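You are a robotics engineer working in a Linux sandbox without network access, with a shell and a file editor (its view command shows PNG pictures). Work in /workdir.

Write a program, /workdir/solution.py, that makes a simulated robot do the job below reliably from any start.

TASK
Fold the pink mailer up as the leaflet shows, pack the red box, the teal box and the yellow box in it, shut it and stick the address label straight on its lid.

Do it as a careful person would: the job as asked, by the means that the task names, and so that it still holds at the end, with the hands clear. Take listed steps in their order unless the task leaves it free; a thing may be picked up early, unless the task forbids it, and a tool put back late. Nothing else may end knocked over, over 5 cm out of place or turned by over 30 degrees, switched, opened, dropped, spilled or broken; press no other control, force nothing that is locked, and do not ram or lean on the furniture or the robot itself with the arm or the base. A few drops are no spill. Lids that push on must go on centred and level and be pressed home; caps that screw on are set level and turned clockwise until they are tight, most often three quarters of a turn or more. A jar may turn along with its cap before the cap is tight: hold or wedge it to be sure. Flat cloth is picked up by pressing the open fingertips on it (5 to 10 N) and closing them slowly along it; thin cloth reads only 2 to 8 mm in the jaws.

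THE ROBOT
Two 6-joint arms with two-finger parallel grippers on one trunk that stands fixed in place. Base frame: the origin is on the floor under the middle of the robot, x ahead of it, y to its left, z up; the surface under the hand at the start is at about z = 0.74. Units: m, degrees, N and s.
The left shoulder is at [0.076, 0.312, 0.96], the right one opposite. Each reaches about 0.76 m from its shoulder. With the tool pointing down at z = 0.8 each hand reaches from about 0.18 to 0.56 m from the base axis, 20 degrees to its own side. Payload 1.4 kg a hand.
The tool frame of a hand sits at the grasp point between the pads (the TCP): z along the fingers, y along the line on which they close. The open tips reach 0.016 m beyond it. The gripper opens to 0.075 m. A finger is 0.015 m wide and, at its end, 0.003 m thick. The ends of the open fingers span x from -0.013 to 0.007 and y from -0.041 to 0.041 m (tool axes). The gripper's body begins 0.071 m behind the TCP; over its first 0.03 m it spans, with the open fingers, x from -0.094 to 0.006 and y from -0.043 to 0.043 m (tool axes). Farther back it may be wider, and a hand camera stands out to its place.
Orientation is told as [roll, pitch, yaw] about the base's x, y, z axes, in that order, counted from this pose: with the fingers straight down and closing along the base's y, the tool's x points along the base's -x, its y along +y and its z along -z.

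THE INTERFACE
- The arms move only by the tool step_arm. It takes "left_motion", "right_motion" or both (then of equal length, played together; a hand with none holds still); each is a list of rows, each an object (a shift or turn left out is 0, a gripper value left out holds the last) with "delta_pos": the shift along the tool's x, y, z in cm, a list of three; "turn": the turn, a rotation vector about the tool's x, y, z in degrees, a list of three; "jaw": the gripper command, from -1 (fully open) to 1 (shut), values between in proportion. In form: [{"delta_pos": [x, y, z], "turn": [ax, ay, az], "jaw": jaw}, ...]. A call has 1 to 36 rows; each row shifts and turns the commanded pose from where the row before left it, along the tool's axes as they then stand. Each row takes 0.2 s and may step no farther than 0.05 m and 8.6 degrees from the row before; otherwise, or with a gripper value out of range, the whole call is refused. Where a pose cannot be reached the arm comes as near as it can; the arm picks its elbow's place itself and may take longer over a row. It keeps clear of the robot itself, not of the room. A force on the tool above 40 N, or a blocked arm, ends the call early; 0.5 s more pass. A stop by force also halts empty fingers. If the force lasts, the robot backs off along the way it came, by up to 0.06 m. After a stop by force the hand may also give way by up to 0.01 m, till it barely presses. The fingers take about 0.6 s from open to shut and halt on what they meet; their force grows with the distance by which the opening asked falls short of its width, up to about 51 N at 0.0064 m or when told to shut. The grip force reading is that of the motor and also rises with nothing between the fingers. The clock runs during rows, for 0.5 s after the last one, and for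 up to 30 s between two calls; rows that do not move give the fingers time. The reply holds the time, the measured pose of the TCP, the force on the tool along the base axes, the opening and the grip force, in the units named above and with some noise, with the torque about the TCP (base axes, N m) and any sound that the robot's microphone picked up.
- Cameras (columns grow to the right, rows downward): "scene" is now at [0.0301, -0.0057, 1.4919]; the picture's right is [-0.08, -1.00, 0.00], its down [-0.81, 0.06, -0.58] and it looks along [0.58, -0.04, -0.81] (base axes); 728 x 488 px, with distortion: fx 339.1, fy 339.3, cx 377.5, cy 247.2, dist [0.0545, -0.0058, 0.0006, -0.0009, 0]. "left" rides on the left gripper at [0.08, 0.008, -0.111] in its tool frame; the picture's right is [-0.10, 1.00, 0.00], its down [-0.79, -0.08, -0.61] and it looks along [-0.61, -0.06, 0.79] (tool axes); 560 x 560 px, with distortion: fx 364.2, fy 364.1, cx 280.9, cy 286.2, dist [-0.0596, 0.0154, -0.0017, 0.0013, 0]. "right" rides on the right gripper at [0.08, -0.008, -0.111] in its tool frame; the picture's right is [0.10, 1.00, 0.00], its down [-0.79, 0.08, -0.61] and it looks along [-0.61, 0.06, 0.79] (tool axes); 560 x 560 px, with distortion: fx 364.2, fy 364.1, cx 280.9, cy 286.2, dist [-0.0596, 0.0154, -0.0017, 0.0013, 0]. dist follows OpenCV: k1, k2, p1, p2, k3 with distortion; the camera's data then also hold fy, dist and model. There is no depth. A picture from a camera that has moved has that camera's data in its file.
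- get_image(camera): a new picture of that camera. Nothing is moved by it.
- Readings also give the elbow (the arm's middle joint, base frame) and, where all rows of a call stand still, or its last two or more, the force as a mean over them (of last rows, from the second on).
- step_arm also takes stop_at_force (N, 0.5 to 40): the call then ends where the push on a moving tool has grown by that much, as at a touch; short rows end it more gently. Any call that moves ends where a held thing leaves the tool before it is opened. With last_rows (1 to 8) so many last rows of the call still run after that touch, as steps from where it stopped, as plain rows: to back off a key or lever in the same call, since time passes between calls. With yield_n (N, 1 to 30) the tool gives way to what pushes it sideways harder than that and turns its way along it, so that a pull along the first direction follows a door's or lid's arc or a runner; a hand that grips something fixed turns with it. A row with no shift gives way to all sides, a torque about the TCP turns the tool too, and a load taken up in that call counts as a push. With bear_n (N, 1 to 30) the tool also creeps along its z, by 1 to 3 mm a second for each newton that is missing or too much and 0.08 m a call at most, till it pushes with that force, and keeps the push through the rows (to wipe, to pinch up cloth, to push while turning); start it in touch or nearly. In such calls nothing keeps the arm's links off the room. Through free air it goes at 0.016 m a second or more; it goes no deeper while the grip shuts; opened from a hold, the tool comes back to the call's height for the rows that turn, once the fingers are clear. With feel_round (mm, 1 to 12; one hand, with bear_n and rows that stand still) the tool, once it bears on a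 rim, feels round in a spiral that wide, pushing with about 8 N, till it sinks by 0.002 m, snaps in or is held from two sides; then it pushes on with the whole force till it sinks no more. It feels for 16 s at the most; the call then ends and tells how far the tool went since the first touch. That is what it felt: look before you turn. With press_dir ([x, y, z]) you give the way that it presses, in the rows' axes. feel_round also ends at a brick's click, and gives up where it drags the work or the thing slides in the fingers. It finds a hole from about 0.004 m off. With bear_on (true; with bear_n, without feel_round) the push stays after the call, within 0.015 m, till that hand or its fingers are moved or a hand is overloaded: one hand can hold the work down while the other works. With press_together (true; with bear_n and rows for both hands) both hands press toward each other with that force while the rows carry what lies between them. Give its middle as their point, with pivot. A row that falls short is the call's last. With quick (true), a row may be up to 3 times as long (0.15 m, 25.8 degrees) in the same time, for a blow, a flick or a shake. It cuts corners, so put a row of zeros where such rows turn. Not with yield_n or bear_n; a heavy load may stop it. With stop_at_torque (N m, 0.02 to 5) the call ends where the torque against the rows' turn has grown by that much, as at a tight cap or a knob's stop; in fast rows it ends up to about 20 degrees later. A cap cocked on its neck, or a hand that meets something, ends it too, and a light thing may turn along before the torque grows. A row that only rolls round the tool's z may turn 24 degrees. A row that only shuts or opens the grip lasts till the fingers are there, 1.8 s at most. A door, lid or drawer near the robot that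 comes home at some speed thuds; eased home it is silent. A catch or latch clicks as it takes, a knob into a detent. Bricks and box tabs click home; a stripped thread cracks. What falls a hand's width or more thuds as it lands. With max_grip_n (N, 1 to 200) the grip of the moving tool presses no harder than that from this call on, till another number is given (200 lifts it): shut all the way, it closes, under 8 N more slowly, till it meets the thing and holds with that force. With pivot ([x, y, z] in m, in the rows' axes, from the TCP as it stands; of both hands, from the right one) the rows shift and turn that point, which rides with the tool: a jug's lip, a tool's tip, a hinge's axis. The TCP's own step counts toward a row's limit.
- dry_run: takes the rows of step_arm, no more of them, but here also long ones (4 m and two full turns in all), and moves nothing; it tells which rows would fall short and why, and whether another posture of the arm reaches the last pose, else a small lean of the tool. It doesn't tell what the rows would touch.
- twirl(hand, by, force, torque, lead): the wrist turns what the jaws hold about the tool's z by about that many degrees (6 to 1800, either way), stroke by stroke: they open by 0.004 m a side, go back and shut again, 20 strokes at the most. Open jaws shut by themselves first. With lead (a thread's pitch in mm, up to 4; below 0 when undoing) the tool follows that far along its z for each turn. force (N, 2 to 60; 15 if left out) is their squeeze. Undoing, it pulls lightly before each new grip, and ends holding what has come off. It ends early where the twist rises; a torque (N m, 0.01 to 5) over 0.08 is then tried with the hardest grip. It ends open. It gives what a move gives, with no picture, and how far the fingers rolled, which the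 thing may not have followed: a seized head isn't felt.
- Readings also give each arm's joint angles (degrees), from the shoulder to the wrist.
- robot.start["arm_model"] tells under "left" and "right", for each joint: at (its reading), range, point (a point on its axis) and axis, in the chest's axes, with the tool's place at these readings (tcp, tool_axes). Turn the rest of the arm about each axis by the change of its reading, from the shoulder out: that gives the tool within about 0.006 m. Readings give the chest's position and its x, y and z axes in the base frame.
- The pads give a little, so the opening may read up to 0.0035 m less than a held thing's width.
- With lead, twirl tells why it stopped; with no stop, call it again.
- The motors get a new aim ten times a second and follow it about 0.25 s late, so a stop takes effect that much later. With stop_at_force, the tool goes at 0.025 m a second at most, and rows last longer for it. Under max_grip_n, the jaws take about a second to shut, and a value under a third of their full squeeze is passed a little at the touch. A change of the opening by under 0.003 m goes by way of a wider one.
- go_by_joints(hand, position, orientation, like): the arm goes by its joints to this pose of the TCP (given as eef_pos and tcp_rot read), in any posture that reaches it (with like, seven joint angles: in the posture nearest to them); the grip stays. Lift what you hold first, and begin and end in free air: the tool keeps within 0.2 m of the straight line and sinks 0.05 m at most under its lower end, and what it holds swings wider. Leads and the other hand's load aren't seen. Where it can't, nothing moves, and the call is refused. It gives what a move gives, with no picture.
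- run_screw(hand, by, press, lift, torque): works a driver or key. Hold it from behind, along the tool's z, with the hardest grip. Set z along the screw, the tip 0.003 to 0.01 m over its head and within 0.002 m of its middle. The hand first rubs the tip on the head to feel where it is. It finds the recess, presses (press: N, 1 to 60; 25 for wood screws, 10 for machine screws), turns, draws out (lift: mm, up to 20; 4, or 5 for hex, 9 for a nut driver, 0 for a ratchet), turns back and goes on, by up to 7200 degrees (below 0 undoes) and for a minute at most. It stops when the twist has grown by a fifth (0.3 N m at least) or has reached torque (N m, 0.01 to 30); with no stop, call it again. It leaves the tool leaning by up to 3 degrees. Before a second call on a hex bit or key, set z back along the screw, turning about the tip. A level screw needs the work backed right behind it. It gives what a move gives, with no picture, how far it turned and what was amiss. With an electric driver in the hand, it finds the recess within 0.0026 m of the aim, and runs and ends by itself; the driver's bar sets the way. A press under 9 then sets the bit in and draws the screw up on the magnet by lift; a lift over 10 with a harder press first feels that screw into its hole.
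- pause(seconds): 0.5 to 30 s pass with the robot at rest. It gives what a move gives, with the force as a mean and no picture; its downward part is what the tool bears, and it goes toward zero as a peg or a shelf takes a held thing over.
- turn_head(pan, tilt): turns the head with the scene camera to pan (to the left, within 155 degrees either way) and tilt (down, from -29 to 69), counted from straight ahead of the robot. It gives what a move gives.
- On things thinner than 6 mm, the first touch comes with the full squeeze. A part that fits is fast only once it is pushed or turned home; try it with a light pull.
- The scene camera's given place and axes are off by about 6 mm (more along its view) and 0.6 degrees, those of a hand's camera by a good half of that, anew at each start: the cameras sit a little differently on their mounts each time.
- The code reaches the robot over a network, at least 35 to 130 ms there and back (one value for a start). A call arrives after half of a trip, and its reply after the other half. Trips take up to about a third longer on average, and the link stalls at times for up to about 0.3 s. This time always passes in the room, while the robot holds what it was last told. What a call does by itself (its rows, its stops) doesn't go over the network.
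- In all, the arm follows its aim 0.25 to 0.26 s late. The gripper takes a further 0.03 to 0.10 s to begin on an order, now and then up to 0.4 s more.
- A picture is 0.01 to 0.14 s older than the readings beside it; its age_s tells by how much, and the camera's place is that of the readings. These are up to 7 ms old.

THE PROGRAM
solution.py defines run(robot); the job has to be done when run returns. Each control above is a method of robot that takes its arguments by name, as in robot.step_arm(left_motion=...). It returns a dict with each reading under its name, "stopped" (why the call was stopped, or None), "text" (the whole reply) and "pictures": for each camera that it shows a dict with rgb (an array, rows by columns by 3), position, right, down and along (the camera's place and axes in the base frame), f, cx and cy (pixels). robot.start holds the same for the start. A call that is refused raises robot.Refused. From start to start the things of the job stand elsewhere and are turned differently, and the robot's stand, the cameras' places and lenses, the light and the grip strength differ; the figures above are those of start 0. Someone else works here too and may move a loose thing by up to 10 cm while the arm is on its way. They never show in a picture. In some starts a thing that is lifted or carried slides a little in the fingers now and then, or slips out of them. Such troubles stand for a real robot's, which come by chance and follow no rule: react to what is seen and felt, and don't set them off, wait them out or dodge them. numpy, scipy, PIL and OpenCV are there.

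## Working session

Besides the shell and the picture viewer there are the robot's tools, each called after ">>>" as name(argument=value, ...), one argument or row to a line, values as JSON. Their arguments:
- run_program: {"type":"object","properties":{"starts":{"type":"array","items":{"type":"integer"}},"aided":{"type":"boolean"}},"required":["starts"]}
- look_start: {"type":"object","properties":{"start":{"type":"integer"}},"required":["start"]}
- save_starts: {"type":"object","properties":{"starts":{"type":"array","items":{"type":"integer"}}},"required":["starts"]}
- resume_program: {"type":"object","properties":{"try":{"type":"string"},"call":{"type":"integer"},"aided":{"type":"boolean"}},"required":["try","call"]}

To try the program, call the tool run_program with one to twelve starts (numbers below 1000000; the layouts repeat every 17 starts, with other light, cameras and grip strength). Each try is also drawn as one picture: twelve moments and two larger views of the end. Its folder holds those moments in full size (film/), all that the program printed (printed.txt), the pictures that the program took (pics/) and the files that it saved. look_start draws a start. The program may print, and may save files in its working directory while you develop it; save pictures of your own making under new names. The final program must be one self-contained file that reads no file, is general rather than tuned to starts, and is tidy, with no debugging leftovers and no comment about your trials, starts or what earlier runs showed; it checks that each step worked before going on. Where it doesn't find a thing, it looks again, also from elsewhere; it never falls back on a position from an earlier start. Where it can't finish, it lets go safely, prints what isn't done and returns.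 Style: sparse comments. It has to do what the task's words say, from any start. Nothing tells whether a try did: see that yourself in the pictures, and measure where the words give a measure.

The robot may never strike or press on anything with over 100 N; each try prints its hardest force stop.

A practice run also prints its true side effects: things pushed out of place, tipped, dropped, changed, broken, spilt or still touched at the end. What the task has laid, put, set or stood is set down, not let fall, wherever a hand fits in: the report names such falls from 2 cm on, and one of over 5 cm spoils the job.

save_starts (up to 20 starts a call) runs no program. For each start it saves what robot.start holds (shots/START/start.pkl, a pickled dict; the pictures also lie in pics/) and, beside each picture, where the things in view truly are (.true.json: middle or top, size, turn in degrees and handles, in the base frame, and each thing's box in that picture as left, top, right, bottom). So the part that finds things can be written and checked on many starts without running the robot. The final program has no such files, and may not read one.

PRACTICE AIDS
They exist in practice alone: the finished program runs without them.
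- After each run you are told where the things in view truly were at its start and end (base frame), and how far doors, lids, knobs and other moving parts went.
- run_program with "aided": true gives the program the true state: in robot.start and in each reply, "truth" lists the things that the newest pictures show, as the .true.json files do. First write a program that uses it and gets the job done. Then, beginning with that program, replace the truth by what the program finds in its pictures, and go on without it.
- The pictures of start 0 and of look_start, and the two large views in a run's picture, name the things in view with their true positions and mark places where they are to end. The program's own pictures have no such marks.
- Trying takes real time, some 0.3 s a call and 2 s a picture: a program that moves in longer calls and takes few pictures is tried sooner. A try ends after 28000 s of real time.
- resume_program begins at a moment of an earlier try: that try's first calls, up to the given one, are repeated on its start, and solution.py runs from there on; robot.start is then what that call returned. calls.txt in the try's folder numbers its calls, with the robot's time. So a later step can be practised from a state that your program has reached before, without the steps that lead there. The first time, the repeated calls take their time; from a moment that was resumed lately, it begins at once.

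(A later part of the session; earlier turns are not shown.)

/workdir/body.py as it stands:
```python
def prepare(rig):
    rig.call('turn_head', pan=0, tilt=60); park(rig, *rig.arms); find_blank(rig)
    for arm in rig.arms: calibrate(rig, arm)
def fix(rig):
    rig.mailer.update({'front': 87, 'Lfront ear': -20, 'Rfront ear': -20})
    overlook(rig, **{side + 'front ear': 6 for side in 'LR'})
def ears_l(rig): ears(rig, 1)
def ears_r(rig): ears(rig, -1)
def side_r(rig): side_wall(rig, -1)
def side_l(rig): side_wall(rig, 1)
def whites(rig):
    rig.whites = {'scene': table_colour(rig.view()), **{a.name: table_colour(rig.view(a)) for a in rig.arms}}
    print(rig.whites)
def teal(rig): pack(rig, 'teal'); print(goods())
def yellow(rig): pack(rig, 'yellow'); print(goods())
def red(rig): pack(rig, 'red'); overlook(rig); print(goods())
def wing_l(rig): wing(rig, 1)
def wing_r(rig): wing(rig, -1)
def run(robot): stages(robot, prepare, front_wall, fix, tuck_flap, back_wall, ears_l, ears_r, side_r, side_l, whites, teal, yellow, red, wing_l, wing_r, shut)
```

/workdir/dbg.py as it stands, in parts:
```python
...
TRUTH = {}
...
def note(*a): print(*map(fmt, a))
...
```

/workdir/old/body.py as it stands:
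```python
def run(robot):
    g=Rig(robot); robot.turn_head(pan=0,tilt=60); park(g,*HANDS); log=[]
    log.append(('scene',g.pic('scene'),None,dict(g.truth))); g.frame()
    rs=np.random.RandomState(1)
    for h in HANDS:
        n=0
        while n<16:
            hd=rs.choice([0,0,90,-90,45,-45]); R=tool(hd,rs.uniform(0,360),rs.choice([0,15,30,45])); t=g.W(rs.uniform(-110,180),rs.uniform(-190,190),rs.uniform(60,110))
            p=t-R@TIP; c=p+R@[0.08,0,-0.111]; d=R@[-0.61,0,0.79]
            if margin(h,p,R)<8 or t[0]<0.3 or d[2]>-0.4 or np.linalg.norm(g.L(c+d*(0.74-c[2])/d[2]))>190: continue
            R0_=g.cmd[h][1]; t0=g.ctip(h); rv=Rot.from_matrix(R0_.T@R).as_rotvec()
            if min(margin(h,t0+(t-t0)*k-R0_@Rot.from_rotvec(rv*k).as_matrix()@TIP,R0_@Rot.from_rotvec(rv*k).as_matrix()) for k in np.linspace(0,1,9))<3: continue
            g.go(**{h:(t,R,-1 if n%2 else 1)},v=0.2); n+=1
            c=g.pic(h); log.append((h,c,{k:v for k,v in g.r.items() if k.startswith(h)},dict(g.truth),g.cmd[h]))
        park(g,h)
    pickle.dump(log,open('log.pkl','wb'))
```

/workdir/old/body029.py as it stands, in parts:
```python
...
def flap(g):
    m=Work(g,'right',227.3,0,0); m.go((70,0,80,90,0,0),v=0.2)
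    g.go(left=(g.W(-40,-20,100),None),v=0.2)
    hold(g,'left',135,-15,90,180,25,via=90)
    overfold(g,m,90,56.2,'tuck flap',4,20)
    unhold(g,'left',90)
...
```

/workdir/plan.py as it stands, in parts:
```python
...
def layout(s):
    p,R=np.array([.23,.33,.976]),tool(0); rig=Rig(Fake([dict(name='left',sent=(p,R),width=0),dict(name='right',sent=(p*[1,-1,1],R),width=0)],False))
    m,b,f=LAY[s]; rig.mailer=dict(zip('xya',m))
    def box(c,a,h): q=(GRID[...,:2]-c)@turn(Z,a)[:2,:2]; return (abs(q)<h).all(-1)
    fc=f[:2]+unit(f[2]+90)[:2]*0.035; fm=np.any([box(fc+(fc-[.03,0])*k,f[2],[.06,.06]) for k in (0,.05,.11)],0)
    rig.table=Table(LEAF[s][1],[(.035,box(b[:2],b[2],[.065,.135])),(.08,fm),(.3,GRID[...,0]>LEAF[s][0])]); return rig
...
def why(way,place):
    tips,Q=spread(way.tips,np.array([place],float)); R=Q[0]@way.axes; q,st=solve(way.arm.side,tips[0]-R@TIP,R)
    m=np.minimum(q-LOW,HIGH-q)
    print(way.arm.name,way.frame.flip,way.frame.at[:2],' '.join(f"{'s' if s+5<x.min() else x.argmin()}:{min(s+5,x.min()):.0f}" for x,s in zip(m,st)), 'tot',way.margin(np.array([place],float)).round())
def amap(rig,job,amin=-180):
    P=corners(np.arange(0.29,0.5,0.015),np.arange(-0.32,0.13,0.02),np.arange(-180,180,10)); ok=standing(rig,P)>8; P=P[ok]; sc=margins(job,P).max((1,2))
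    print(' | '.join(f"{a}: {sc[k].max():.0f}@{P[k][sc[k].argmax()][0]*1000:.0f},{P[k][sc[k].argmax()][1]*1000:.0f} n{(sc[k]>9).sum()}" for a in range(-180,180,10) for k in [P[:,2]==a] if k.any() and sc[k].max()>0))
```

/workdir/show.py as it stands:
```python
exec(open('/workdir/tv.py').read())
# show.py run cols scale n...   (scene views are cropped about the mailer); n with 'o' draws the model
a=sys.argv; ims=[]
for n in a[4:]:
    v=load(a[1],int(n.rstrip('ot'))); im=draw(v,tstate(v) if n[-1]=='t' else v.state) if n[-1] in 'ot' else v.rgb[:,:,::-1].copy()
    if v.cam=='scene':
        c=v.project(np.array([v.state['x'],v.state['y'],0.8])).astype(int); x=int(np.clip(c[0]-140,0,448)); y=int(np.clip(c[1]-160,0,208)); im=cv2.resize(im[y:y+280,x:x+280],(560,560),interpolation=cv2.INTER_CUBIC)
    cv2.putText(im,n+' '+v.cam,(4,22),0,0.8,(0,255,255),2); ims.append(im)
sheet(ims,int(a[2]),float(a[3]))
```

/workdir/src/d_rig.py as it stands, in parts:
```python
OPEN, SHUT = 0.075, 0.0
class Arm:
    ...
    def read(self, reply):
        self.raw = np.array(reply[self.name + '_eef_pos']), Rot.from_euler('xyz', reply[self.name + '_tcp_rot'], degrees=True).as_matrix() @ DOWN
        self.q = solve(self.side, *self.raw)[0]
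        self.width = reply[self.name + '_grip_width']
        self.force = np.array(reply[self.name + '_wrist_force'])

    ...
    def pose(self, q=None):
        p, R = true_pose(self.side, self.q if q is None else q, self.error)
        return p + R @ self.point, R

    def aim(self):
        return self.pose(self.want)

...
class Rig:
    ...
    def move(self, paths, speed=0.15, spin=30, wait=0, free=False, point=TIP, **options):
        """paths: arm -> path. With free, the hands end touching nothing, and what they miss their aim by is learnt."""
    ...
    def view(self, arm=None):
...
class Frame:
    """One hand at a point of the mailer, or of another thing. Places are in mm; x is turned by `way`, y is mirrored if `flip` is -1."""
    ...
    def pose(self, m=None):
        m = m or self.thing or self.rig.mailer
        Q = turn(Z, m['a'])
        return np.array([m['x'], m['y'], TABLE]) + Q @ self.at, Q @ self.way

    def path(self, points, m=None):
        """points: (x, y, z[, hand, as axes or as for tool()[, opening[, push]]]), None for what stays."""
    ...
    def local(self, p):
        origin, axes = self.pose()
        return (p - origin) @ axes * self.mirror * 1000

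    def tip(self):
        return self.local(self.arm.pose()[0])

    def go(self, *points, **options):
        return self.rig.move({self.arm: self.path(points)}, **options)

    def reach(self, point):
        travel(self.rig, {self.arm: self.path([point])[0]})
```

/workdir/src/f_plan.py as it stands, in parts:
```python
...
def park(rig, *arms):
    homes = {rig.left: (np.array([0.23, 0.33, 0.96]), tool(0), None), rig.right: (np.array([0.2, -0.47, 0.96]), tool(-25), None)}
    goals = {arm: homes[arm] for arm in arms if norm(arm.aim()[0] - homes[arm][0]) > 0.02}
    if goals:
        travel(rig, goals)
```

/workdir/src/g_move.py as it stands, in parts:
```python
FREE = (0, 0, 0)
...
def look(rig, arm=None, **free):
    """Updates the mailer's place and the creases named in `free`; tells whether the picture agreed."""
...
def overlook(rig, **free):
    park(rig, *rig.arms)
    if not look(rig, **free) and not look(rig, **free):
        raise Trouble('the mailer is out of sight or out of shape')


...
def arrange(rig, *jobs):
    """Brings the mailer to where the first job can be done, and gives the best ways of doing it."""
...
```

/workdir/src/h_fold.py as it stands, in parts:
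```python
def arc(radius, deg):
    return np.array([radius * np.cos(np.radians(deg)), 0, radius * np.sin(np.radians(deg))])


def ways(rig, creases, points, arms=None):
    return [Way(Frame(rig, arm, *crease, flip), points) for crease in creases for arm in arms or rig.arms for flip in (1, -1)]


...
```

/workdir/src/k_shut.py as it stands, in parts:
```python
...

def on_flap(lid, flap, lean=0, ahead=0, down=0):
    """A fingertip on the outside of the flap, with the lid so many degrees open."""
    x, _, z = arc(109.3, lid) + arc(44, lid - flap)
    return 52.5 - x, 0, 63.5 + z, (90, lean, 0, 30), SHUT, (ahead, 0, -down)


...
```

```bash
cd /workdir && cat src/c_vis.py src/e_cal.py; ls start0/pics runs | head -120
```

```text
class View:
    """A picture with the pose of its camera. An error e shifts that by e[:3] and turns it by e[3:]."""

    def __init__(self, pic):
        self.rgb = pic['rgb']
        self.K = np.array([[pic['f'], 0, pic['cx']], [0, pic.get('fy', pic['f']), pic['cy']], [0, 0, 1.0]])
        self.D = np.array(pic.get('dist', [0] * 5), float)
        self.R = Rot.from_matrix(np.array([pic['right'], pic['down'], pic['along']], float).T).as_matrix()
        self.p = np.array(pic['position'], float)
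        self.pivot = np.zeros(3)
        self.log = np.log(cv2.GaussianBlur(self.rgb.astype(np.float32), (0, 0), 0.7) + 3)
        self.red = self.log[..., 0] - self.log[..., 1]
        self.hidden = np.zeros(self.red.shape, np.uint8)

    def moved(self, e):
        if e is None:
            return self.p, self.R
        Q = turn(e[3:])
        return self.p + self.pivot - Q @ self.pivot + e[:3], Q @ self.R

    def project(self, P, e=None):
        p, R = self.moved(e)
        C = (np.reshape(P, (-1, 3)) - p) @ R
        x, y = (C[:, :2] / np.maximum(C[:, 2:], 0.01)).T
        r = np.minimum(x * x + y * y, 2.2)
        k1, k2, p1, p2, k3 = self.D
        bent = np.c_[x * k + 2 * p1 * x * y + p2 * (r + 2 * x * x), y * k + p1 * (r + 2 * y * y) + 2 * p2 * x * y]
        return (bent * self.K[[0, 1], [0, 1]] + self.K[:2, 2]).reshape(np.shape(P)[:-1] + (2,))

    def onto(self, uv, z):
        flat = cv2.undistortPoints(np.array(uv, float).reshape(-1, 1, 2), self.K, self.D).reshape(-1, 2)
        rays = np.c_[flat, np.ones(len(flat))] @ self.R.T
        return self.p + rays * ((z - self.p[2]) / rays[:, 2])[:, None]

    @staticmethod
    def sample(img, uv):
        uv = np.asarray(uv, np.float32)
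        grid = uv[:, None] if uv.ndim == 2 else uv
        out = cv2.remap(img, grid[..., 0], grid[..., 1], cv2.INTER_LINEAR, borderMode=cv2.BORDER_REPLICATE)
        return out.reshape(uv.shape[:-1] + img.shape[2:])

    def open_at(self, uv):
        h, w = self.red.shape
        return (uv > 2).all(-1) & (uv < [w - 3, h - 3]).all(-1) & (self.sample(self.hidden, uv) == 0)

    def fill(self, polygons, e=None):
        mask = np.zeros(self.red.shape, np.uint8)
        for P in polygons:
            P = np.linspace(P, np.roll(P, -1, 0), 5, endpoint=False).transpose(1, 0, 2).reshape(-1, 3)
            cv2.fillPoly(mask, [np.round(np.clip(self.project(P, e), -4000, 4000) * 8).astype(np.int32)], 255, shift=3)
        return mask

    def hide(self, parts):
        for P in parts:
            P = P[(P - self.p) @ self.R[:, 2] > 0.02]
            if len(P) > 2:
                cv2.fillConvexPoly(self.hidden, cv2.convexHull(np.clip(self.project(P), -4000, 4000).astype(np.int32)), 255)
        self.hidden = cv2.dilate(self.hidden, np.ones((7, 7), np.uint8))


def silhouette(view, state, e=None):
    """Rim points of the mailer that should stand out against the room: index, pixel, outward normal."""
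    P, along = rim(state)
    uv = view.project(P, e)
    n = (view.project(P + along * 0.001, e) - uv)[:, ::-1] * [1, -1]
    n /= norm(n)[:, None] + 1e-9
    mask = view.fill(outlines(state), e)
    ahead, behind = (np.max([view.sample(mask, uv + n * s * k) for k in (2.5, 5)], 0) > 127 for s in (1, -1))
    n[ahead] *= -1
    i = np.flatnonzero((ahead != behind) & view.open_at(uv) & ((P - view.p) @ view.R[:, 2] > 0.03))
    return i, uv[i], n[i]


def find_edges(view, uv, n, reach):
    """How far along n the picture goes from pink to something bright that is not pink."""
    t = np.arange(-reach - 3, reach + 4.0)
    line = uv[:, None] + n[:, None] * t[:, None]
    red, light, seen = view.sample(view.red, line), view.sample(view.log[..., 0], line), view.open_at(line)
    slope = red[:, 2:-4] - red[:, 4:-2]
    gain = light[:, 6:] - light[:, :-6]
    least = np.where(light[:, 6:] > np.log(250), 0.06, 0.11)
    ok = (red[:, :-6] - red[:, 6:] > least) & (gain > -0.3) & (gain < 0.9) & seen[:, 6:] & seen[:, :-6]
    score = np.where(ok, slope, 0) * np.exp(-0.8 * (t[3:-3] / reach) ** 2)
    r, k = np.arange(len(uv)), score.argmax(1)
    a, b, c = (slope[r, np.clip(k + d, 0, 2 * reach)] for d in (-1, 0, 1))
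    return k - reach + np.clip((a - c) / (2 * np.minimum(a - 2 * b + c, -1e-6)), -0.5, 0.5), score[r, k] > 0.006


class Fit:
    """Fits the values named in `free` (name: how far it may be off) and the camera's error to the silhouette."""

    def __init__(self, view, state, free, camera, reaches=(24, 16, 10, 6, 4)):
        self.start, self.keys = dict(state), list(free)
        self.scale = np.array(list(free.values()) + [camera[0]] * 3 + [camera[1]] * 3)
        self.state, self.e, self.count, self.share = dict(state), np.zeros(6), 0, 0.0
        x = np.zeros(len(self.scale))
        for reach in reaches:
            i, uv, n = silhouette(view, *self.unpack(x))
            if len(i) < 15:
                return
            d, ok = find_edges(view, uv, n, reach)
            if ok.sum() < 15:
                return
            i, n, goal = i[ok], n[ok], (uv + n * d[:, None])[ok]

            def miss(x):
                state, e = self.unpack(x)
                return ((view.project(rim(state)[0][i], e) - goal) * n).sum(1)
            r = miss(x)
            J = np.array([miss(x + 0.01 * u) - r for u in np.eye(len(x))]).T / 0.01
            step = np.zeros(len(x))
            for part in (0.5, 0.3, 0.2, 0.2):
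                soft = max(part * reach, 1.5)
                w = (1 + ((r + J @ step) / soft) ** 2) ** -2 / (1.5 + 0.4 * soft) ** 2
                info = J.T @ (J * w[:, None])
                step = -np.linalg.solve(info + np.eye(len(x)), J.T @ (w * r) + x)
            x = x + step
        self.state, self.e = self.unpack(x)
        self.info = info / np.outer(self.scale, self.scale)
        self.spread = dict(zip(self.keys, np.sqrt(np.diag(np.linalg.inv(info + np.eye(len(x))))) * self.scale))
        self.edges = i, goal, n, miss(x)
        self.count = (abs(self.edges[3]) < 2).sum()
        self.share = self.count / len(ok)

    def unpack(self, x):
        x = x * self.scale
        return {**self.start, **{k: self.start.get(k, 0) + d for k, d in zip(self.keys, x)}}, x[-6:]


CELL = 0.004
GRID = np.stack(np.meshgrid(np.arange(0.0, 0.9, CELL), np.arange(-0.8, 0.7, CELL), [TABLE], indexing='ij'), -1)[:, :, 0]


def table_colour(view):
    uv = view.project(GRID[70:140, 70:290])
    colours = view.sample(view.log, uv)[view.open_at(uv)]
    bright = colours[colours[:, 1] > np.percentile(colours[:, 1], 90) - 0.25]
    red = bright[:, 0] - bright[:, 1]
    return np.median(bright[red < np.percentile(red, 15) + 0.06], 0)


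def pinkness(view):
    """1 where the picture shows the mailer's pink, -1 where it does not, 0 where the robot is in the way."""
    r, g, b = np.moveaxis(view.log - table_colour(view), -1, 0)
    pink = (r - g > 0.13) & (r - g < 0.45) & (r > -0.75) & (b - g > -0.12) & (b - g < 0.45 * (r - g) + 0.03)
    return (np.where(pink, 1, -1) * (view.hidden == 0)).astype(np.float32)


def locate(view, state, angles, radius):
    """Slides the mailer's silhouette over the pink of a scene picture, to within `radius` of its last place."""
    uv = view.project(GRID)
    votes = np.maximum(view.sample(pinkness(view), uv), -0.7) * view.open_at(uv)
    pad = int(radius / CELL)
    votes = cv2.copyMakeBorder(votes, pad, pad, pad, pad, cv2.BORDER_CONSTANT, value=0)
    best = (-np.inf, state)
    for a in angles:
        shape = (view.sample(view.fill(outlines({**state, 'a': a})), uv) / 255).astype(np.float32)
        _, score, _, (j, i) = cv2.minMaxLoc(cv2.matchTemplate(votes, shape, cv2.TM_CCORR))
        if score > best[0]:
            best = (score, {**state, 'x': state['x'] + (i - pad) * CELL, 'y': state['y'] + (j - pad) * CELL, 'a': wrap(a)})
    return best[1]


def unfold(view, state, free):
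    """Tries the creases that may be far off one by one, for the silhouette that covers the pink best."""
    votes, start = pinkness(view), state
    for name in 2 * [name for name in NAMES if free.get(name, 0) >= 6]:
        offs = np.linspace(-4, 4, 17)
        tries = [{**state, name: start.get(name, 0) + free[name] * k} for k in offs]
        state = tries[np.argmax([votes[view.fill(outlines(s)) > 0].sum() for s in tries] - 3 * offs ** 2)]
    return state


FLAT = {'x': 0.02, 'y': 0.02, 'a': 5}


def find_blank(rig):
    view = rig.view()
    fit = Fit(view, locate(view, rig.mailer, range(0, 360, 6), 0.3), FLAT, (0.006, 0.5), (10, 6, 4, 4))
    if fit.share < 0.7 or fit.count < 100:
        raise Trouble('the flat mailer was not found')
    view.p, view.R = view.moved(fit.e)
    rig.mailer, rig.scene_error, rig.table = fit.state, rig.scene_error + fit.e, survey(view, fit.state)
    rig.whites['scene'] = table_colour(view)


def lookouts(rig, arm, view):
    """Varied poses from which the hand's camera sees much of the blank's outline."""
    chance = np.random.RandomState(0)
    edge = rim(rig.mailer)[0][silhouette(rig.view(), rig.mailer)[0]]
    inward = bearing(edge.mean(0) - shoulder(arm.side))
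    out = []
    for heading, back, aside in ((0, 10, 0), (45, 0, 25), (85, 15, 0), (70, 40, -10), (0, 40, 15), (-70, 35, 10), (-85, 5, 0), (-45, 10, -30), (0, 5, -20)):
        R = turn(Z, inward) @ tool(heading, -back, aside)
        best = (40, None)
        for tip in chance.uniform([0.28, -0.2, 0.82], [0.52, 0.2, 0.86], (150, 3)) + [0, rig.mailer['y'], 0]:
            body = np.vstack(hand_parts(0)) @ R.T + tip - R @ TIP
            if body[:, 0].max() > 0.6 or body[:, 0].min() < 0.2 or arm.room(tip, R) < 10 or tip[1] * arm.side < -0.2:
                continue
            view.p, view.R = tip + R @ (view.mount[0] - TIP), R @ view.mount[1]
            near = edge[((edge - view.p) @ view.R[:, 2] > 0.05) & (norm(edge - view.p) < 0.4)]
            near = near[view.open_at(view.project(near))] if len(near) else near
            if len(near) > 40:
                score = len(near) * np.linalg.svd(near - near.mean(0))[1][1] ** 0.5 * chance.uniform(1, 1.3)
                best = max(best, (score, tip), key=lambda b: b[0])
        if best[1] is not None:
            out.append((best[1], R))
    return out


def fit_arm(arm, seen):
    def misses(x):
        out = [x]
        for q, mount, pivot, p, R, weight in seen:
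            mp, mR = arm.camera(q, mount, x * ARM_ERROR)
            r = weight @ np.r_[mp + mR @ pivot - p - R @ pivot, turn_of(mR @ R.T)]
            out.append(r / (1 + r @ r / 25) ** 0.4)
        return np.concatenate(out)
    return least_squares(misses, arm.error / ARM_ERROR, max_nfev=12).x * ARM_ERROR


def calibrate(rig, arm):
    """Finds the arm's errors by looking at the flat blank from several sides."""
    seen, slips, whites = [], [], []
    for tip, R in lookouts(rig, arm, rig.view(arm)):
        try:
            rig.move({arm: [(tip, R, SHUT)]}, speed=0.18, spin=35)
        except Stop:
            continue
        slips.append((arm.lead, arm.q - arm.want))
        view = rig.view(arm)
        reaches = (24, 16, 10, 6, 4) if len(seen) > 2 else (64, 48, 36, 24, 16, 10, 6, 4)
        fit = Fit(view, rig.mailer, {}, (0.012, 4) if len(seen) < 3 else (0.006, 1.5), reaches)
        if fit.share > 0.7 and fit.count > 50:
            noise = np.linalg.inv(fit.info + np.diag([1e3] * 3 + [0.01] * 3)) + np.diag([0.0008] * 3 + [0.15] * 3) ** 2
            seen.append((arm.q, view.mount, view.pivot @ view.R, *view.moved(fit.e), np.linalg.inv(np.linalg.cholesky(noise))))
            arm.error = fit_arm(arm, seen)
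            whites.append(table_colour(view))
    if len(seen) < 5:
        raise Trouble(f'the {arm.name} arm could not be calibrated')
    rig.whites[arm.name] = np.median(whites, 0)
    lead, miss = np.array(slips).transpose(1, 0, 2)
    spread = lead - lead.mean(0)
    arm.lag = arm.lag - (spread * miss).sum(0) / ((spread ** 2).sum(0) + 2)
    note('cal', arm.name, len(seen))
    park(rig, arm)
runs:
002_start1
003_start0
004_start0
005_start12
006_start4
007_start0
008_start0
009_start0
010_start10
011_start10
012_start10
013_start10
014_start10
015_start4
016_start4
017_start4
018_start4
019_start4
020_start5
021_start5
022_start5
023_start5
024_start5
025_start5
026_start5
027_start5
028_start5
029_start5
030_start5
031_start5
032_start5
033_start5
034_start14
034_start15
034_start9
035_start14
035_start5
036_start14
036_start15
037_start11
037_start15
038_start15
039_start15
040_start14
040_start4
041_start11
042_start11
043_start11
044_start11
044_start15
045_start11
046_start11
047_start11
048_start11
049_start11
050_start11
051_start11
052_start11
053_start11
054_start11
055_start11
056_start11
057_start11
058_start11
059_start11
060_start11
061_start11
062_start11
063_start11
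064_start11
065_start11
066_start11
067_start11
068_start11
069_start11
070_start11
071_start11
072_start11
073_start11
074_start11
075_start11
076_start11
077_start11

start0/pics:
000_left.json
000_left.png
000_right.json
000_right.png
000_scene.json
000_scene.png
```

```bash
cd /workdir && ls runs/077_start11 runs/077_start11/film runs/076_start11; cat runs/076_start11/printed.txt | cut -c1-200 | tail -70
```

```text
runs/076_start11:
calls.txt
film
film.png
pics
printed.txt
solution.py
state.pkl
v086.pkl
v087.pkl
v088.pkl
v089.pkl
v090.pkl

runs/077_start11:
calls.txt
film
film.png
pics
printed.txt
solution.py
v086.pkl
v087.pkl
v088.pkl
v089.pkl
v090.pkl

runs/077_start11/film:
00_550s.png
01_550s.png
02_570s.png
03_570s.png
04_570s.png
05_600s.png
06_600s.png
07_606s.png
08_606s.png
09_606s.png
10_606s.png
11_606s.png
resumed after wing_r
goal [365 -20 -10] 0 14 12
carry left [-58 -45 0] -1 (0, 0, 100, (90, 0, 0), 0.05) 25
   look 86 [1.6 -1.5 -0.1] B91 LID-0 F-0 70 0.93
led      l c [-13 -34 34] d [0 -2 -2] w 1.3 F [0 0 1] | M364,-22,-11/1 BW90
   look 87 [-0.9 -1.5 -0.5] B90 LID-1 F-0 455 0.88
   ways (np.int64(2), np.int64(0)) 14
!! room right -1 None
   look 88 [0.9 3.3 0.4] B90 LID-1 F-0 140 0.78
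lower    r c [-86 0 129] d [3 1 4] w 0 F [2 1 1] | M363,-22,-11/10 LID57 TF6
   look 89 [-13.1 -28.7 -1.8] B90 LID61 F7 69 0.5
away     r c [-125 -1 112] d [0 0 0] w 0 F [-1 -1 -1] | M359,-21,-8 BW91 LID51 TF28
edge     r c [-98 0 108] d [-2 -1 -3] w 0 F [-3 0 1] | M360,-21,-7 BW91 LID46 TF44
edge     r c [-85 0 95] d [4 -1 -4] w 0 F [-1 -1 2] | M361,-21,-7 BW91 LID38 TF75
edge     r c [-71 0 81] d [10 -2 -2] w 0 F [-2 0 1] | M361,-22,-6 BW91 LID35 TF98
edge     r c [-57 0 68] d [14 -1 -1] w 0 F [-2 0 1] | M361,-23,-5 BW91 LID34 TF117
edge     r c [-100 0 100] d [0 -3 -4] w 0 F [0 1 0] | M362,-23,-4 BW91 LID40 TF59
away     r c [-63 0 135] d [0 0 0] w 0 F [-1 -1 0] | M362,-24,-4 BW91 LID40 TF60
tuck     r c [-78 0 110] d [1 -1 0] w 0 F [1 0 1] | M362,-24,-4 BW91 LID52 TF61
tuck     r c [-83 0 71] d [1 -2 1] w 0 F [0 0 1] | M362,-24,-4 BW91 LID67 TF68
tuck     r c [-77 0 53] d [4 -2 2] w 0 F [-1 0 1] | M362,-24,-4 BW91 LID79 TF72
tuck     r c [-68 0 56] d [7 -1 3] w 0 F [0 0 0] | M362,-24,-4 BW91 LID79 TF88
tuck     r c [-58 0 71] d [2 -2 1] w 0 F [-4 -1 0] | M363,-24,-3 BW91 LID72 TF96
tuck     r c [-52 0 79] d [-2 -4 -1] w 0 F [-4 -1 -1] | M364,-26,-1 BW91 LID68 TF98
enter    r c [-54 0 63] d [-2 -4 1] w 0 F [-4 -1 3] | M365,-26,-1 BW91 LID74 TF94
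off      r c [-72 0 70] d [-3 -1 2] w 0 F [0 0 -1] | M365,-26,-1 BW91 LID69 TF70
off      r c [-75 0 140] d [-1 0 4] w 0 F [-1 -1 -1] | M365,-26,-1 BW91 LID51 TF59
above    r c [-35 0 100] d [-3 0 3] w 0 F [1 0 1] | M377,-26,-2 BW91 LID66 TF59
press    r c [-35 0 64] d [-11 -6 -4] w 0 F [-1 -1 2] | M378,-26,-2 BW91 LID87 TF59
press    r c [-35 0 64] d [-16 -14 -15] w 0 F [0 1 1] | M378,-26,-2 BW91 LID87 TF61
off      r c [-35 0 140] d [-3 3 3] w 0 F [0 0 -1] | M380,-24,-3 BW91 LID52 TF59
   look 90 [14.6 -4.7 7.1] B91 LID89 F87 435 0.95
== shut: call 389 t 620.5 view 90 M380,-24,-3 LID52 TF59
```

View /workdir/start0/pics/000_scene.png

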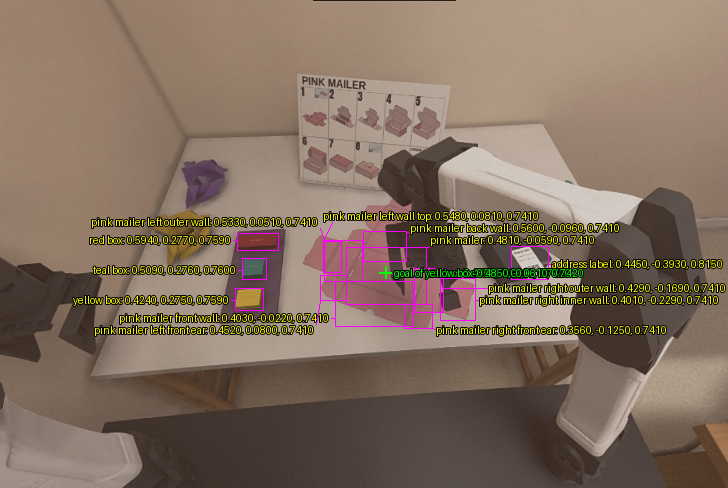

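```bash
cd /workdir && python3 - <<'E'
s=open('src/k_shut.py').read()
s=s[:s.index('def on_flap')]
s+='''def on_lid(open_by, r, flap=0, d=0):
    """A point r mm along the lid and d mm on along its flap."""
    x, _, z = arc(r, open_by) + arc(d, open_by - flap)
    return 55 - x, 0, 63 + z


def fork(tilt, back=0, push=FREE):
    """One fingertip behind the back wall, the other above the lid, which is then about 12 degrees less open than the tilt."""
    x, _, z = arc(37.5, tilt)
    return 58 + back - x, 0, 45 + z, (-90, tilt, 0), OPEN, push


def cam(x, z, ahead=0, nod=40):
    """Both open fingers, the edges on their heel's side upright."""
    return x, 0, z, (0, 0, 0, nod), 0.07, (ahead, 0, 0)


LOWER = [(115, 0, 205, (-90, 50, 0), SHUT)] + [(*on_lid(deg, r), (-90, lean, 0)) for deg, r, lean in (
    (97, 150, 50), (85, 150, 50), (71, 150, 48), (57, 140, 42), (45, 115, 35), (33, 95, 28), (20, 85, 20), (6, 85, 15))]
CREASE = [cam(-125, 125), cam(-100, 100), cam(-98, 62), cam(-95, 44, 0.7), cam(-84, 32, 1.5)]
EDGE = [(cam(x, z, ahead), tilt) for x, z, ahead, tilt in ((-125, 45, 0, 25), (-111, 48, 0.7, 25), (-96, 50, 1.8, 33), (-71, 60, 2.2, 48), (-52, 71, 2.3, 54))]


def shut_job(rig):
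    return [ways(rig, [(0, 0, 0)], CREASE + [p for p, _ in EDGE])[::2], ways(rig, [(0, 0, 0)], LOWER + [fork(60, 20), fork(15)])]


def shut(rig):
    work, hold = arrange(rig, shut_job(rig))
    m, back = work.frame, hold.frame
    back.reach(LOWER[0])
    look(rig, back.arm)
    back.go(LOWER[1], speed=0.08, free=True)
    back.go(*LOWER[2:], speed=0.08, tag='lower')
    back.go(LOWER[-3], (20, 0, 160, (-90, 45, 0)), free=True, tag='off')
    rig.mailer.update(lid=135 - rig.mailer['back'], flap=4)
    m.reach(CREASE[0])
    look(rig, m.arm, lid=6, flap=5)
    back.go(fork(60, 20), free=True)
    look(rig, back.arm, lid=5, flap=5)
    back.go(fork(56, 2), speed=0.06, tag='fork')
    back.go(fork(40), fork(25, 0, (0, 0, -1)), speed=0.06, tag='fork')
    for p in CREASE[1:]:
        m.go(p, speed=0.08, tag='crease')
    m.go(cam(-105, 28), EDGE[0][0], free=True, tag='away')
    rig.view(m.arm)
    for p, tilt in EDGE[1:]:
        rig.move({m.arm: m.path([p]), back.arm: back.path([fork(tilt, 0, (-p[5][0], 0, -1))])}, speed=0.06, tag='edge')
        note('      back', back.tip(), back.local(back.arm.aim()[0]))
    rig.view(m.arm)
    for tilt in (42, 30):
        back.go(fork(tilt, 0, (-2.3, 0, -1.5)), speed=0.06, tag='down')
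        note('      front', m.tip())
    rig.move({m.arm: m.path([cam(-85, 75)]), back.arm: back.path([fork(30, 0, (0, 0, -1.5))])}, speed=0.06, tag='out')
    rig.view(m.arm)
    back.go(fork(14, 2, (0, 0, -3)), speed=0.06, tag='home')
    back.go(fork(14, 2, (0, 0, -7)), speed=0.06, tag='home')
    back.go(fork(20, 4), (40, 0, 130), speed=0.06, tag='off')
    rig.view(m.arm)
    rig.mailer.update(lid=180 - rig.mailer['back'], flap=90)
    overlook(rig, lid=6)
'''
open('src/k_shut.py','w').write(s)
E
cat > t.py <<'E'
exec(open('/workdir/plan.py').read())
for s in (11,6,12):
    rig=layout(s); rig.mailer.update(front=90,back=90,lid=0,flap=3,**{n+p:90 for n in 'LR' for p in ('outer','top','inner','back ear','front ear','wing')})
    amap(rig,shut_job(rig))
job=shut_job(rig)
for w in job[0]+job[1]: why(w,(0.38,-0.05,90))
E
python3 t.py
```

```text
-120: 10@365,-160 n17 | -110: 10@335,-220 n96 | -100: 10@335,-160 n111 | -90: 10@320,-140 n88 | -80: 10@335,-80 n35 | -70: 10@335,20 n8 | 70: 10@335,-100 n12 | 80: 10@335,-120 n47 | 90: 10@320,-140 n101 | 100: 10@335,-40 n87 | 110: 10@335,-40 n73 | 120: 10@365,0 n12
-120: 10@365,-160 n11 | -110: 10@335,-220 n67 | -100: 10@305,-180 n111 | -90: 10@290,-140 n97 | -80: 10@290,-100 n59 | -70: 10@305,-20 n21 | 70: 10@305,-120 n28 | 80: 10@290,-140 n74 | 90: 10@290,-140 n94 | 100: 10@305,-100 n70 | 110: 10@335,-60 n28 | 120: 10@365,0 n1
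-120: 10@365,-160 n9 | -110: 10@335,-220 n51 | -100: 10@305,-180 n67 | -90: 10@290,-140 n35 | -80: 10@290,-100 n9 | -70: 8@305,-40 n0 | 70: 10@305,-120 n28 | 80: 10@290,-140 n61 | 90: 10@290,-100 n53 | 100: 10@305,-100 n45 | 110: 10@335,-60 n19 | 120: 4@350,-40 n0
left 1 [0. 0.] s:-171 s:-145 s:-138 s:-134 s:-123 s:-160 s:-148 s:-135 s:-115 s:-100 tot [-171.]
right 1 [0. 0.] 5:38 5:43 5:44 5:44 5:47 5:38 5:41 5:44 5:49 4:51 tot [38.]
left 1 [0. 0.] 4:40 4:42 4:44 4:48 3:53 3:50 3:46 3:39 3:34 4:34 3:43 tot [29.]
left -1 [0. 0.] 5:-34 5:-24 5:-18 5:-14 5:-11 5:-12 5:-12 5:-12 5:-11 5:-18 5:-15 tot [-34.]
right 1 [0. 0.] s:-163 s:-131 s:-107 s:-76 s:-39 3:-29 3:-7 3:9 3:19 s:-123 3:13 tot [-163.]
right -1 [0. 0.] s:-118 s:-85 s:-59 3:-48 3:-25 3:-7 5:-10 5:-14 5:-17 s:-75 5:-12 tot [-118.]
```

```bash
cd /workdir && ./mk 070
```

```text
070_start11 {'prepare': 45, 'fix': 82, 'tuck_flap': 99, 'back_wall': 138, 'ears_l': 162, 'ears_r': 178, 'side_r': 214, 'whites': 246, 'teal': 265, 'yellow': 283, 'red': 299, 'wing_l': 326, 'wing_r': 343}
05:53:47
```

>>> resume_program(
  try="070_start11",
  call=343,
  aided=true,
)

```text
start 11: the program ran to its end; ended at 614 s after 40 calls; force stops 0; side effects: none; picture: runs/078_start11/film.png
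truly, at the start (base frame, m): pink mailer middle [0.423, 0.003, 0.741], turned -123.0 degrees; red box middle [0.363, 0.278, 0.759], turned 95.0 degrees; pink mailer inside top [0.426, 0.001, 0.742], turned -123.0 degrees; teal box middle [0.447, 0.285, 0.76], turned 95.0 degrees; yellow box middle [0.532, 0.292, 0.759], turned 95.0 degrees; address label middle [0.436, -0.399, 0.815], turned -88.0 degrees; pink mailer right front ear middle [0.289, -0.045, 0.741], turned to -0.0 degrees (shut 90.0, open 0.0); pink mailer right wall top middle [0.337, -0.127, 0.741], turned to 0.0 degrees (shut 90.0, open 0.0); pink mailer right outer wall middle [0.356, -0.099, 0.741], turned to -0.0 degrees (shut 90.0, open 0.0); pink mailer right inner wall middle [0.319, -0.154, 0.741], turned to 0.0 degrees (shut 90.0, open 0.0); pink mailer front wall middle [0.351, 0.051, 0.741], turned to 0.0 degrees (shut 90.0, open 0.0); pink mailer right back ear middle [0.432, -0.139, 0.741], turned to 0.0 degrees (shut 90.0, open 0.0); pink mailer back wall middle [0.496, -0.045, 0.741], turned to -0.0 degrees (shut 90.0, open 0.0); pink mailer left front ear middle [0.414, 0.144, 0.741], turned to -0.0 degrees (shut 90.0, open 0.0); pink mailer right lid wing middle [0.51, -0.181, 0.741], turned to 0.0 degrees (shut 90.0, open 0.0); pink mailer left outer wall middle [0.49, 0.105, 0.741], turned to -0.0 degrees (shut 90.0, open 0.0)
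truly, at the end (base frame, m): pink mailer middle [0.35, -0.028, 0.741], turned -11.0 degrees; address label middle [0.436, -0.399, 0.815], turned -88.0 degrees; purple gift board middle [0.447, 0.285, 0.745], turned 95.0 degrees; label feeder middle [0.479, -0.398, 0.777], turned -88.0 degrees; pink mailer left wall top middle [0.263, -0.011, 0.803], turned to 89.1 degrees (shut 90.0, open 0.0); pink mailer back wall middle [0.361, 0.027, 0.772], turned to 90.6 degrees (shut 90.0, open 0.0); pink mailer left lid wing middle [0.27, -0.012, 0.778], turned to 91.6 degrees (shut 90.0, open 0.0); pink mailer left outer wall middle [0.261, -0.01, 0.772], turned to 89.6 degrees (shut 90.0, open 0.0); pink mailer left inner wall middle [0.266, -0.011, 0.773], turned to 90.2 degrees (shut 90.0, open 0.0); pink mailer lid middle [0.35, -0.027, 0.801], turned to 91.6 degrees (shut 90.0, open 0.0); yellow polishing cloth middle [0.59, 0.477, 0.757], its own corners [[0.492, 0.499, 0.741], [0.532, 0.48, 0.742], [0.667, 0.432, 0.741], [0.653, 0.562, 0.741]], 27% lying open
truly, parts that move: pink mailer right front ear turns from 90 (shut) to 0 (open) degrees: -0 at the start, -0 to 89.5 on the way, 89.5 at the end; pink mailer right wall top turns from 90 (shut) to 0 (open) degrees: 0 at the start, 0 to 91.7 on the way, 91.7 at the end; pink mailer right outer wall turns from 90 (shut) to 0 (open) degrees: -0 at the start, -0 to 89.6 on the way, 89.6 at the end; pink mailer right inner wall turns from 90 (shut) to 0 (open) degrees: 0 at the start, 0 to 87.6 on the way, 87.6 at the end; pink mailer front wall turns from 90 (shut) to 0 (open) degrees: 0 at the start, 0 to 90.6 on the way, 89.8 at the end; pink mailer right back ear turns from 90 (shut) to 0 (open) degrees: 0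 at the start, 0 to 89.5 on the way, 89.5 at the end; pink mailer back wall turns from 90 (shut) to 0 (open) degrees: -0 at the start, -0 to 90.6 on the way, 90.6 at the end; pink mailer left front ear turns from 90 (shut) to 0 (open) degrees: -0 at the start, -0 to 89.5 on the way, 89.5 at the end
resumed after wing_r
goal [350 -20 80] -99 9.74 12
carry left [-58 45 0] -1 (0, 0, 100, (90, 0, 0), 0.05) 25
   look 86 [-1.6 -0.1 0.1] B91 LID-2 F-0 98 0.65
led      l c [-14 -50 34] d [2 -2 -2] w 1.3 F [-1 1 1] | M352,-26,80 BW90
!! route left 31.66
   look 87 [2.8 -3.2 0.1] B90 LID-1 F-0 402 0.99
   ways (np.int64(1), np.int64(0)) 9.74
   look 88 [-1.9 -4.4 -0.6] B90 LID-1 F-1 157 0.99
lower    l c [-30 0 72] d [-10 -3 9] w 0 F [-1 0 0] | M352,-26,79 BW90 LID80 TF2
off      l c [17 -3 162] d [0 0 0] w 0 F [0 -3 0] | M352,-26,79 BW90 LID42 TF2
   look 89 [-2.3 1.4 0.7] B90 LID42 F2 141 0.82
   look 90 [4.7 0.3 -0.9] B90 LID41 F2 108 0.83
fork     l c [39 0 76] d [0 1 0] w 74.7 F [0 2 1] | M352,-26,79 BW90 LID42 TF2
fork     l c [24 0 61] d [2 -2 3] w 74.7 F [1 0 1] | M352,-34,78 BW90 LID74 TF2
crease   r c [-100 0 100] d [-3 2 1] w 70.4 F [-2 -1 2] | M353,-29,79 BW90 LID76 TF4
crease   r c [-98 0 62] d [-5 2 0] w 70.4 F [-2 -1 1] | M354,-23,78 BW90 LID88 TF6
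crease   r c [-95 0 44] d [-4 2 1] w 70.4 F [-2 0 2] | M354,-22,78 BW90 LID89 TF22
crease   r c [-84 0 32] d [-3 2 0] w 70.4 F [-3 1 1] | M354,-20,78 BW90 LID88 TF40
away     r c [-124 1 49] d [0 0 0] w 70.4 F [0 -1 0] | M354,-20,78 BW90 LID78 TF16
edge     r c [-111 0 48] d [4 -3 1] w 70.4 F [-1 2 0] | M354,-22,79 BW90 LID77 TF16
      back [25.6 -2.1 62.5] [24 -0.1 60.9]
edge     r c [-96 0 50] d [-2 -1 -2] w 70.4 F [-4 1 1] | M353,-21,78/2 BW90 LID72 TF37
      back [29.5 -1.8 66.7] [26.5 -0.1 65.5]
edge     r c [-71 0 60] d [-2 -1 -3] w 70.6 F [-2 0 1] | M353,-21,78 BW90 LID53 TF79
      back [35.2 -1.4 73.9] [32.9 -0.1 72.9]
edge     r c [-52 0 71] d [-5 0 -5] w 70.4 F [-4 0 -1] | M352,-23,78 BW90 LID42 TF97
      back [37.1 -0.8 78.7] [35.9 -0.1 75.4]
down     l c [30 0 70] d [-2 -1 12] w 74.7 F [4 -1 3] | M350,-36,78 BW90 LID43 TF110
      front [-59.3 0.1 64.6]
down     l c [25 0 64] d [-3 -1 13] w 74.5 F [2 1 2] | M350,-36,78 BW90 LID56 TF115
      front [-59 -0.1 64.7]
out      r c [-85 0 75] d [1 0 0] w 70.4 F [0 -1 0] | M350,-28,79 BW90 LID68 TF104
home     l c [24 0 54] d [2 -1 2] w 74.7 F [1 2 2] | M350,-28,79 BW90 LID87 TF92
home     l c [24 0 54] d [3 0 -4] w 74.9 F [0 2 3] | M350,-28,79 BW91 LID92 TF88
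off      l c [40 0 130] d [2 -1 1] w 74.7 F [-2 -1 0] | M350,-28,79 BW91 LID92 TF88
   look 95 [-2 0.5 -0.1] B91 LID83 F91 524 0.99
== shut: call 389 t 614.2 view 95 M350,-28,79 BW91 LID92
```

```bash
cd /workdir && python3 show.py 078 3 0.7 89 90 91 92 93 94
```

```text
(no output)
```

View /workdir/tmp/a.png

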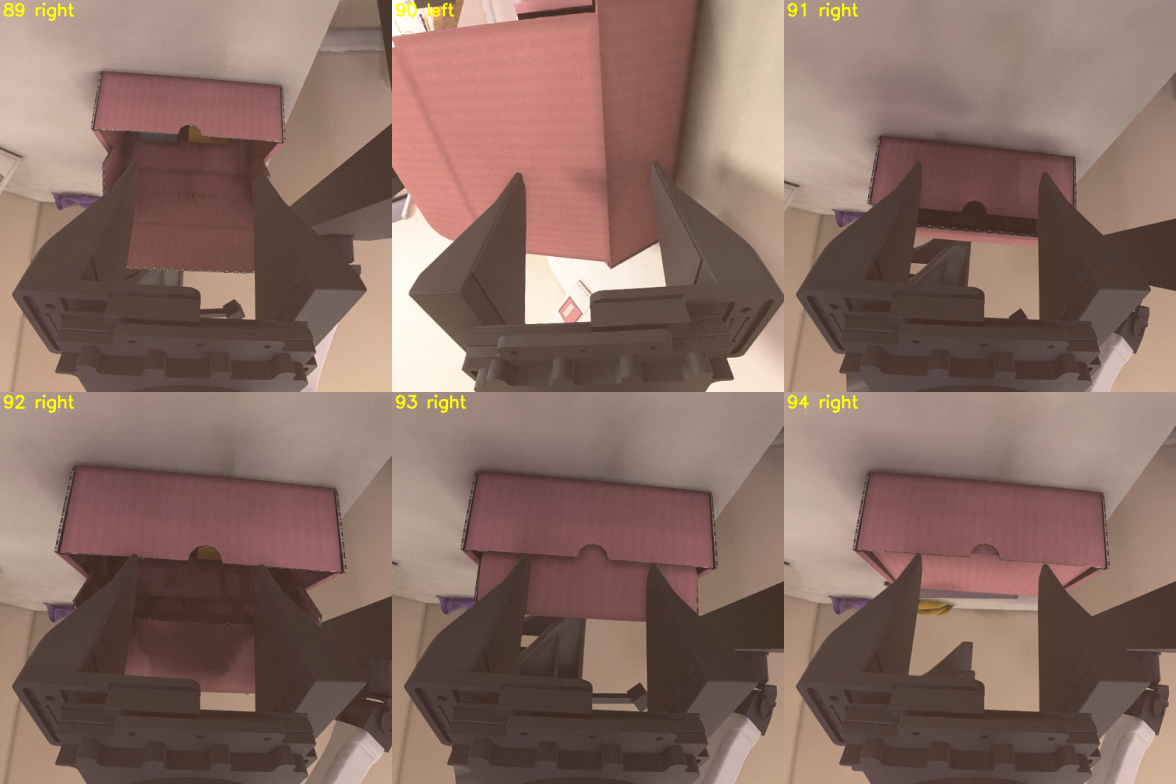

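View /workdir/runs/078_start11/film.png

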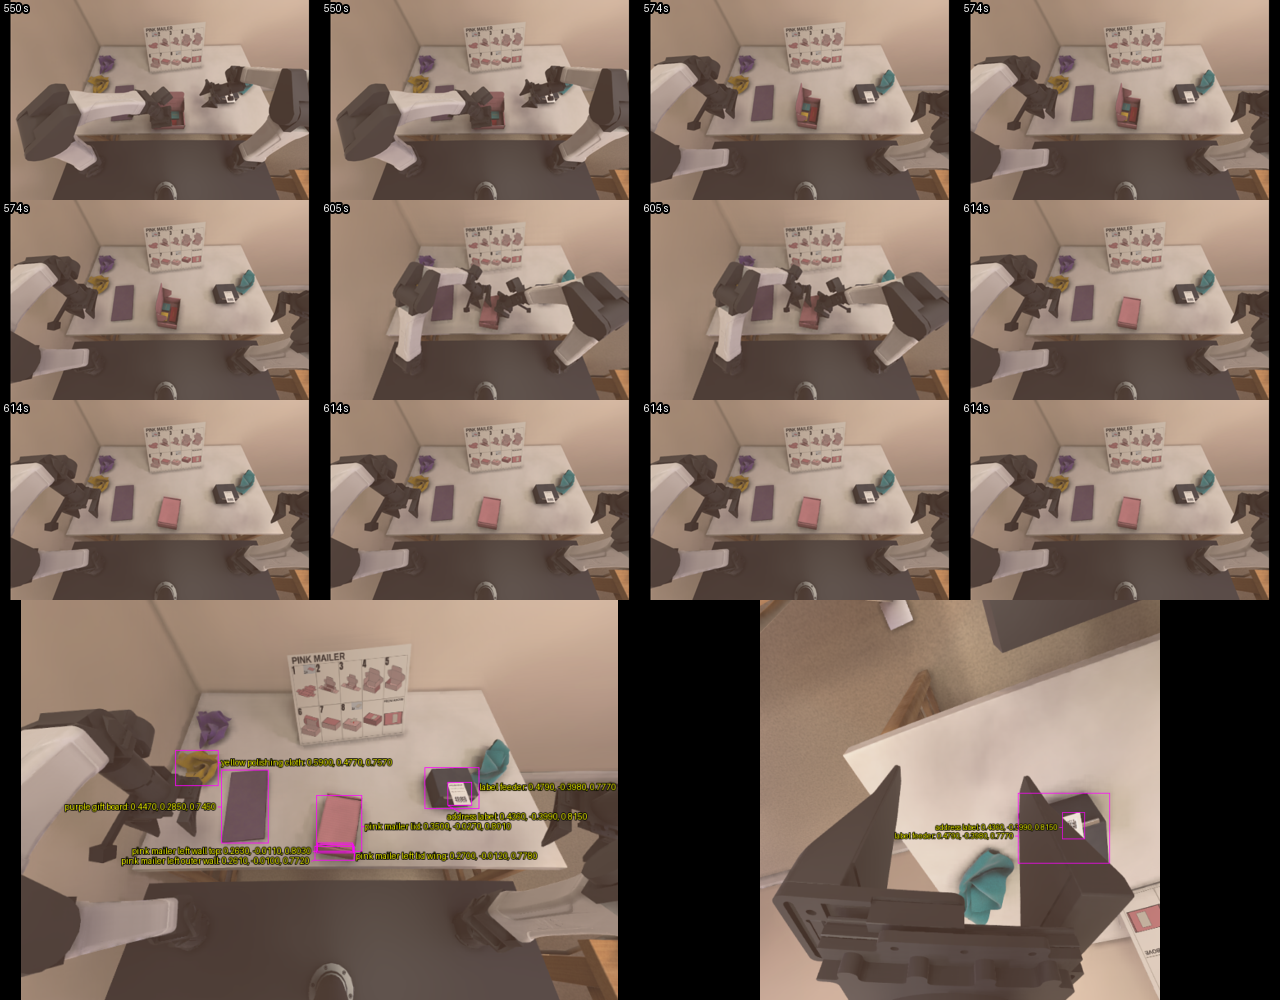

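```bash
cd /workdir && python3 - <<'E'
s=open('src/k_shut.py').read()
s=s[:s.index('CREASE =')]
s+='''CREASE = [cam(-125, 125), cam(-100, 100), cam(-98, 62), cam(-94, 43, 0.7), cam(-79, 30, 2), cam(-104, 27)]
EDGE = [(cam(x, z, ahead), tilt) for x, z, ahead, tilt in ((-125, 58, 0, 25), (-110, 58, 0.7, 26), (-96, 58, 2, 34), (-72, 63, 2.8, 46), (-50, 72, 3, 51))]


def shut_job(rig):
    return [ways(rig, [(0, 0, 0)], CREASE + [p for p, _ in EDGE])[::2], ways(rig, [(0, 0, 0)], LOWER + [fork(60, 20), fork(15)])]


def shut(rig):
    work, hold = arrange(rig, shut_job(rig))
    m, back = work.frame, hold.frame
    back.reach(LOWER[0])
    look(rig, back.arm)
    back.go(LOWER[1], speed=0.08, free=True)
    back.go(*LOWER[2:], speed=0.08, tag='lower')
    back.go(LOWER[-3], (20, 0, 160, (-90, 45, 0)), free=True, tag='off')
    rig.mailer.update(lid=133 - rig.mailer['back'], flap=3)
    m.reach(CREASE[0])
    look(rig, m.arm, lid=6, flap=5)
    back.go(fork(60, 20), free=True)
    look(rig, back.arm, lid=5, flap=5)
    back.go(fork(56, 2), fork(40), fork(25, 0, (0, 0, -1)), speed=0.06, tag='fork')
    for p in CREASE[1:]:
        m.go(p, speed=0.08, tag='crease')
    m.go(cam(-125, 35), EDGE[0][0], free=True, tag='away')
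    for p, tilt in EDGE[1:]:
        rig.move({m.arm: m.path([p]), back.arm: back.path([fork(tilt, 0, (-p[5][0], 0, -0.5))])}, speed=0.06, tag='edge')
        note('      back', back.tip(), back.local(back.arm.aim()[0]))
    rig.view(m.arm)
    for tilt, force in ((40, 2), (30, 3), (30, 5), (30, 7), (30, 9)):
        back.go(fork(tilt, 0, (-1.5, 0, -force)), speed=0.06, tag='down')
        p, R = back.arm.pose()
        height = max(back.local(p + R @ Y * s * OPEN / 2)[2] for s in (1, -1))
        note('      front', m.tip(), height)
        if height < 91:
            break
    rig.view(m.arm)
    rig.move({m.arm: m.path([cam(-95, 78)]), back.arm: back.path([fork(28, 2, (0, 0, -2))])}, speed=0.06, tag='out')
    back.go(fork(14, 3, (0, 0, -6)), speed=0.06, tag='home')
    back.go(fork(20, 5), (40, 0, 130), speed=0.06, tag='off')
    rig.mailer.update(lid=181 - rig.mailer['back'], flap=89)
    m.go(CREASE[0], free=True)
    look(rig, m.arm, lid=6)
    overlook(rig, lid=6)
'''
open('src/k_shut.py','w').write(s)
s=open('body.py').read()
s=s.replace("def run(robot)","""def peek(rig):
    f = Frame(rig, rig.right, thing={'x': 0.436, 'y': -0.399, 'a': 2})
    for p in ((-30, 0, 130, (0, 0, 0, 0), OPEN), (-60, 0, 110, (0, 0, 0, 25)), (-40, -50, 100, (90, 0, 0, 45)), (-40, -70, 70, (90, 0, 0, 52)), (-50, -40, 120, (60, 0, 0, 20))):
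        f.reach(p); rig.view(f.arm)
    print({k: v for k, v in TRUTH.items() if 'label' in k})
    f = Frame(rig, rig.right, thing={'x': 0.56, 'y': -0.17, 'a': 0})
    f.reach((0, 0, 90, (0, 0, 0, 50), OPEN)); rig.view(f.arm)
    park(rig, rig.right)
def run(robot)""").replace("wing_r, shut)","wing_r, shut, peek)")
open('body.py','w').write(s)
E
./mk 070
```

```text
070_start11 {'prepare': 45, 'fix': 82, 'tuck_flap': 99, 'back_wall': 138, 'ears_l': 162, 'ears_r': 178, 'side_r': 214, 'whites': 246, 'teal': 265, 'yellow': 283, 'red': 299, 'wing_l': 326, 'wing_r': 343}
05:57:43
```

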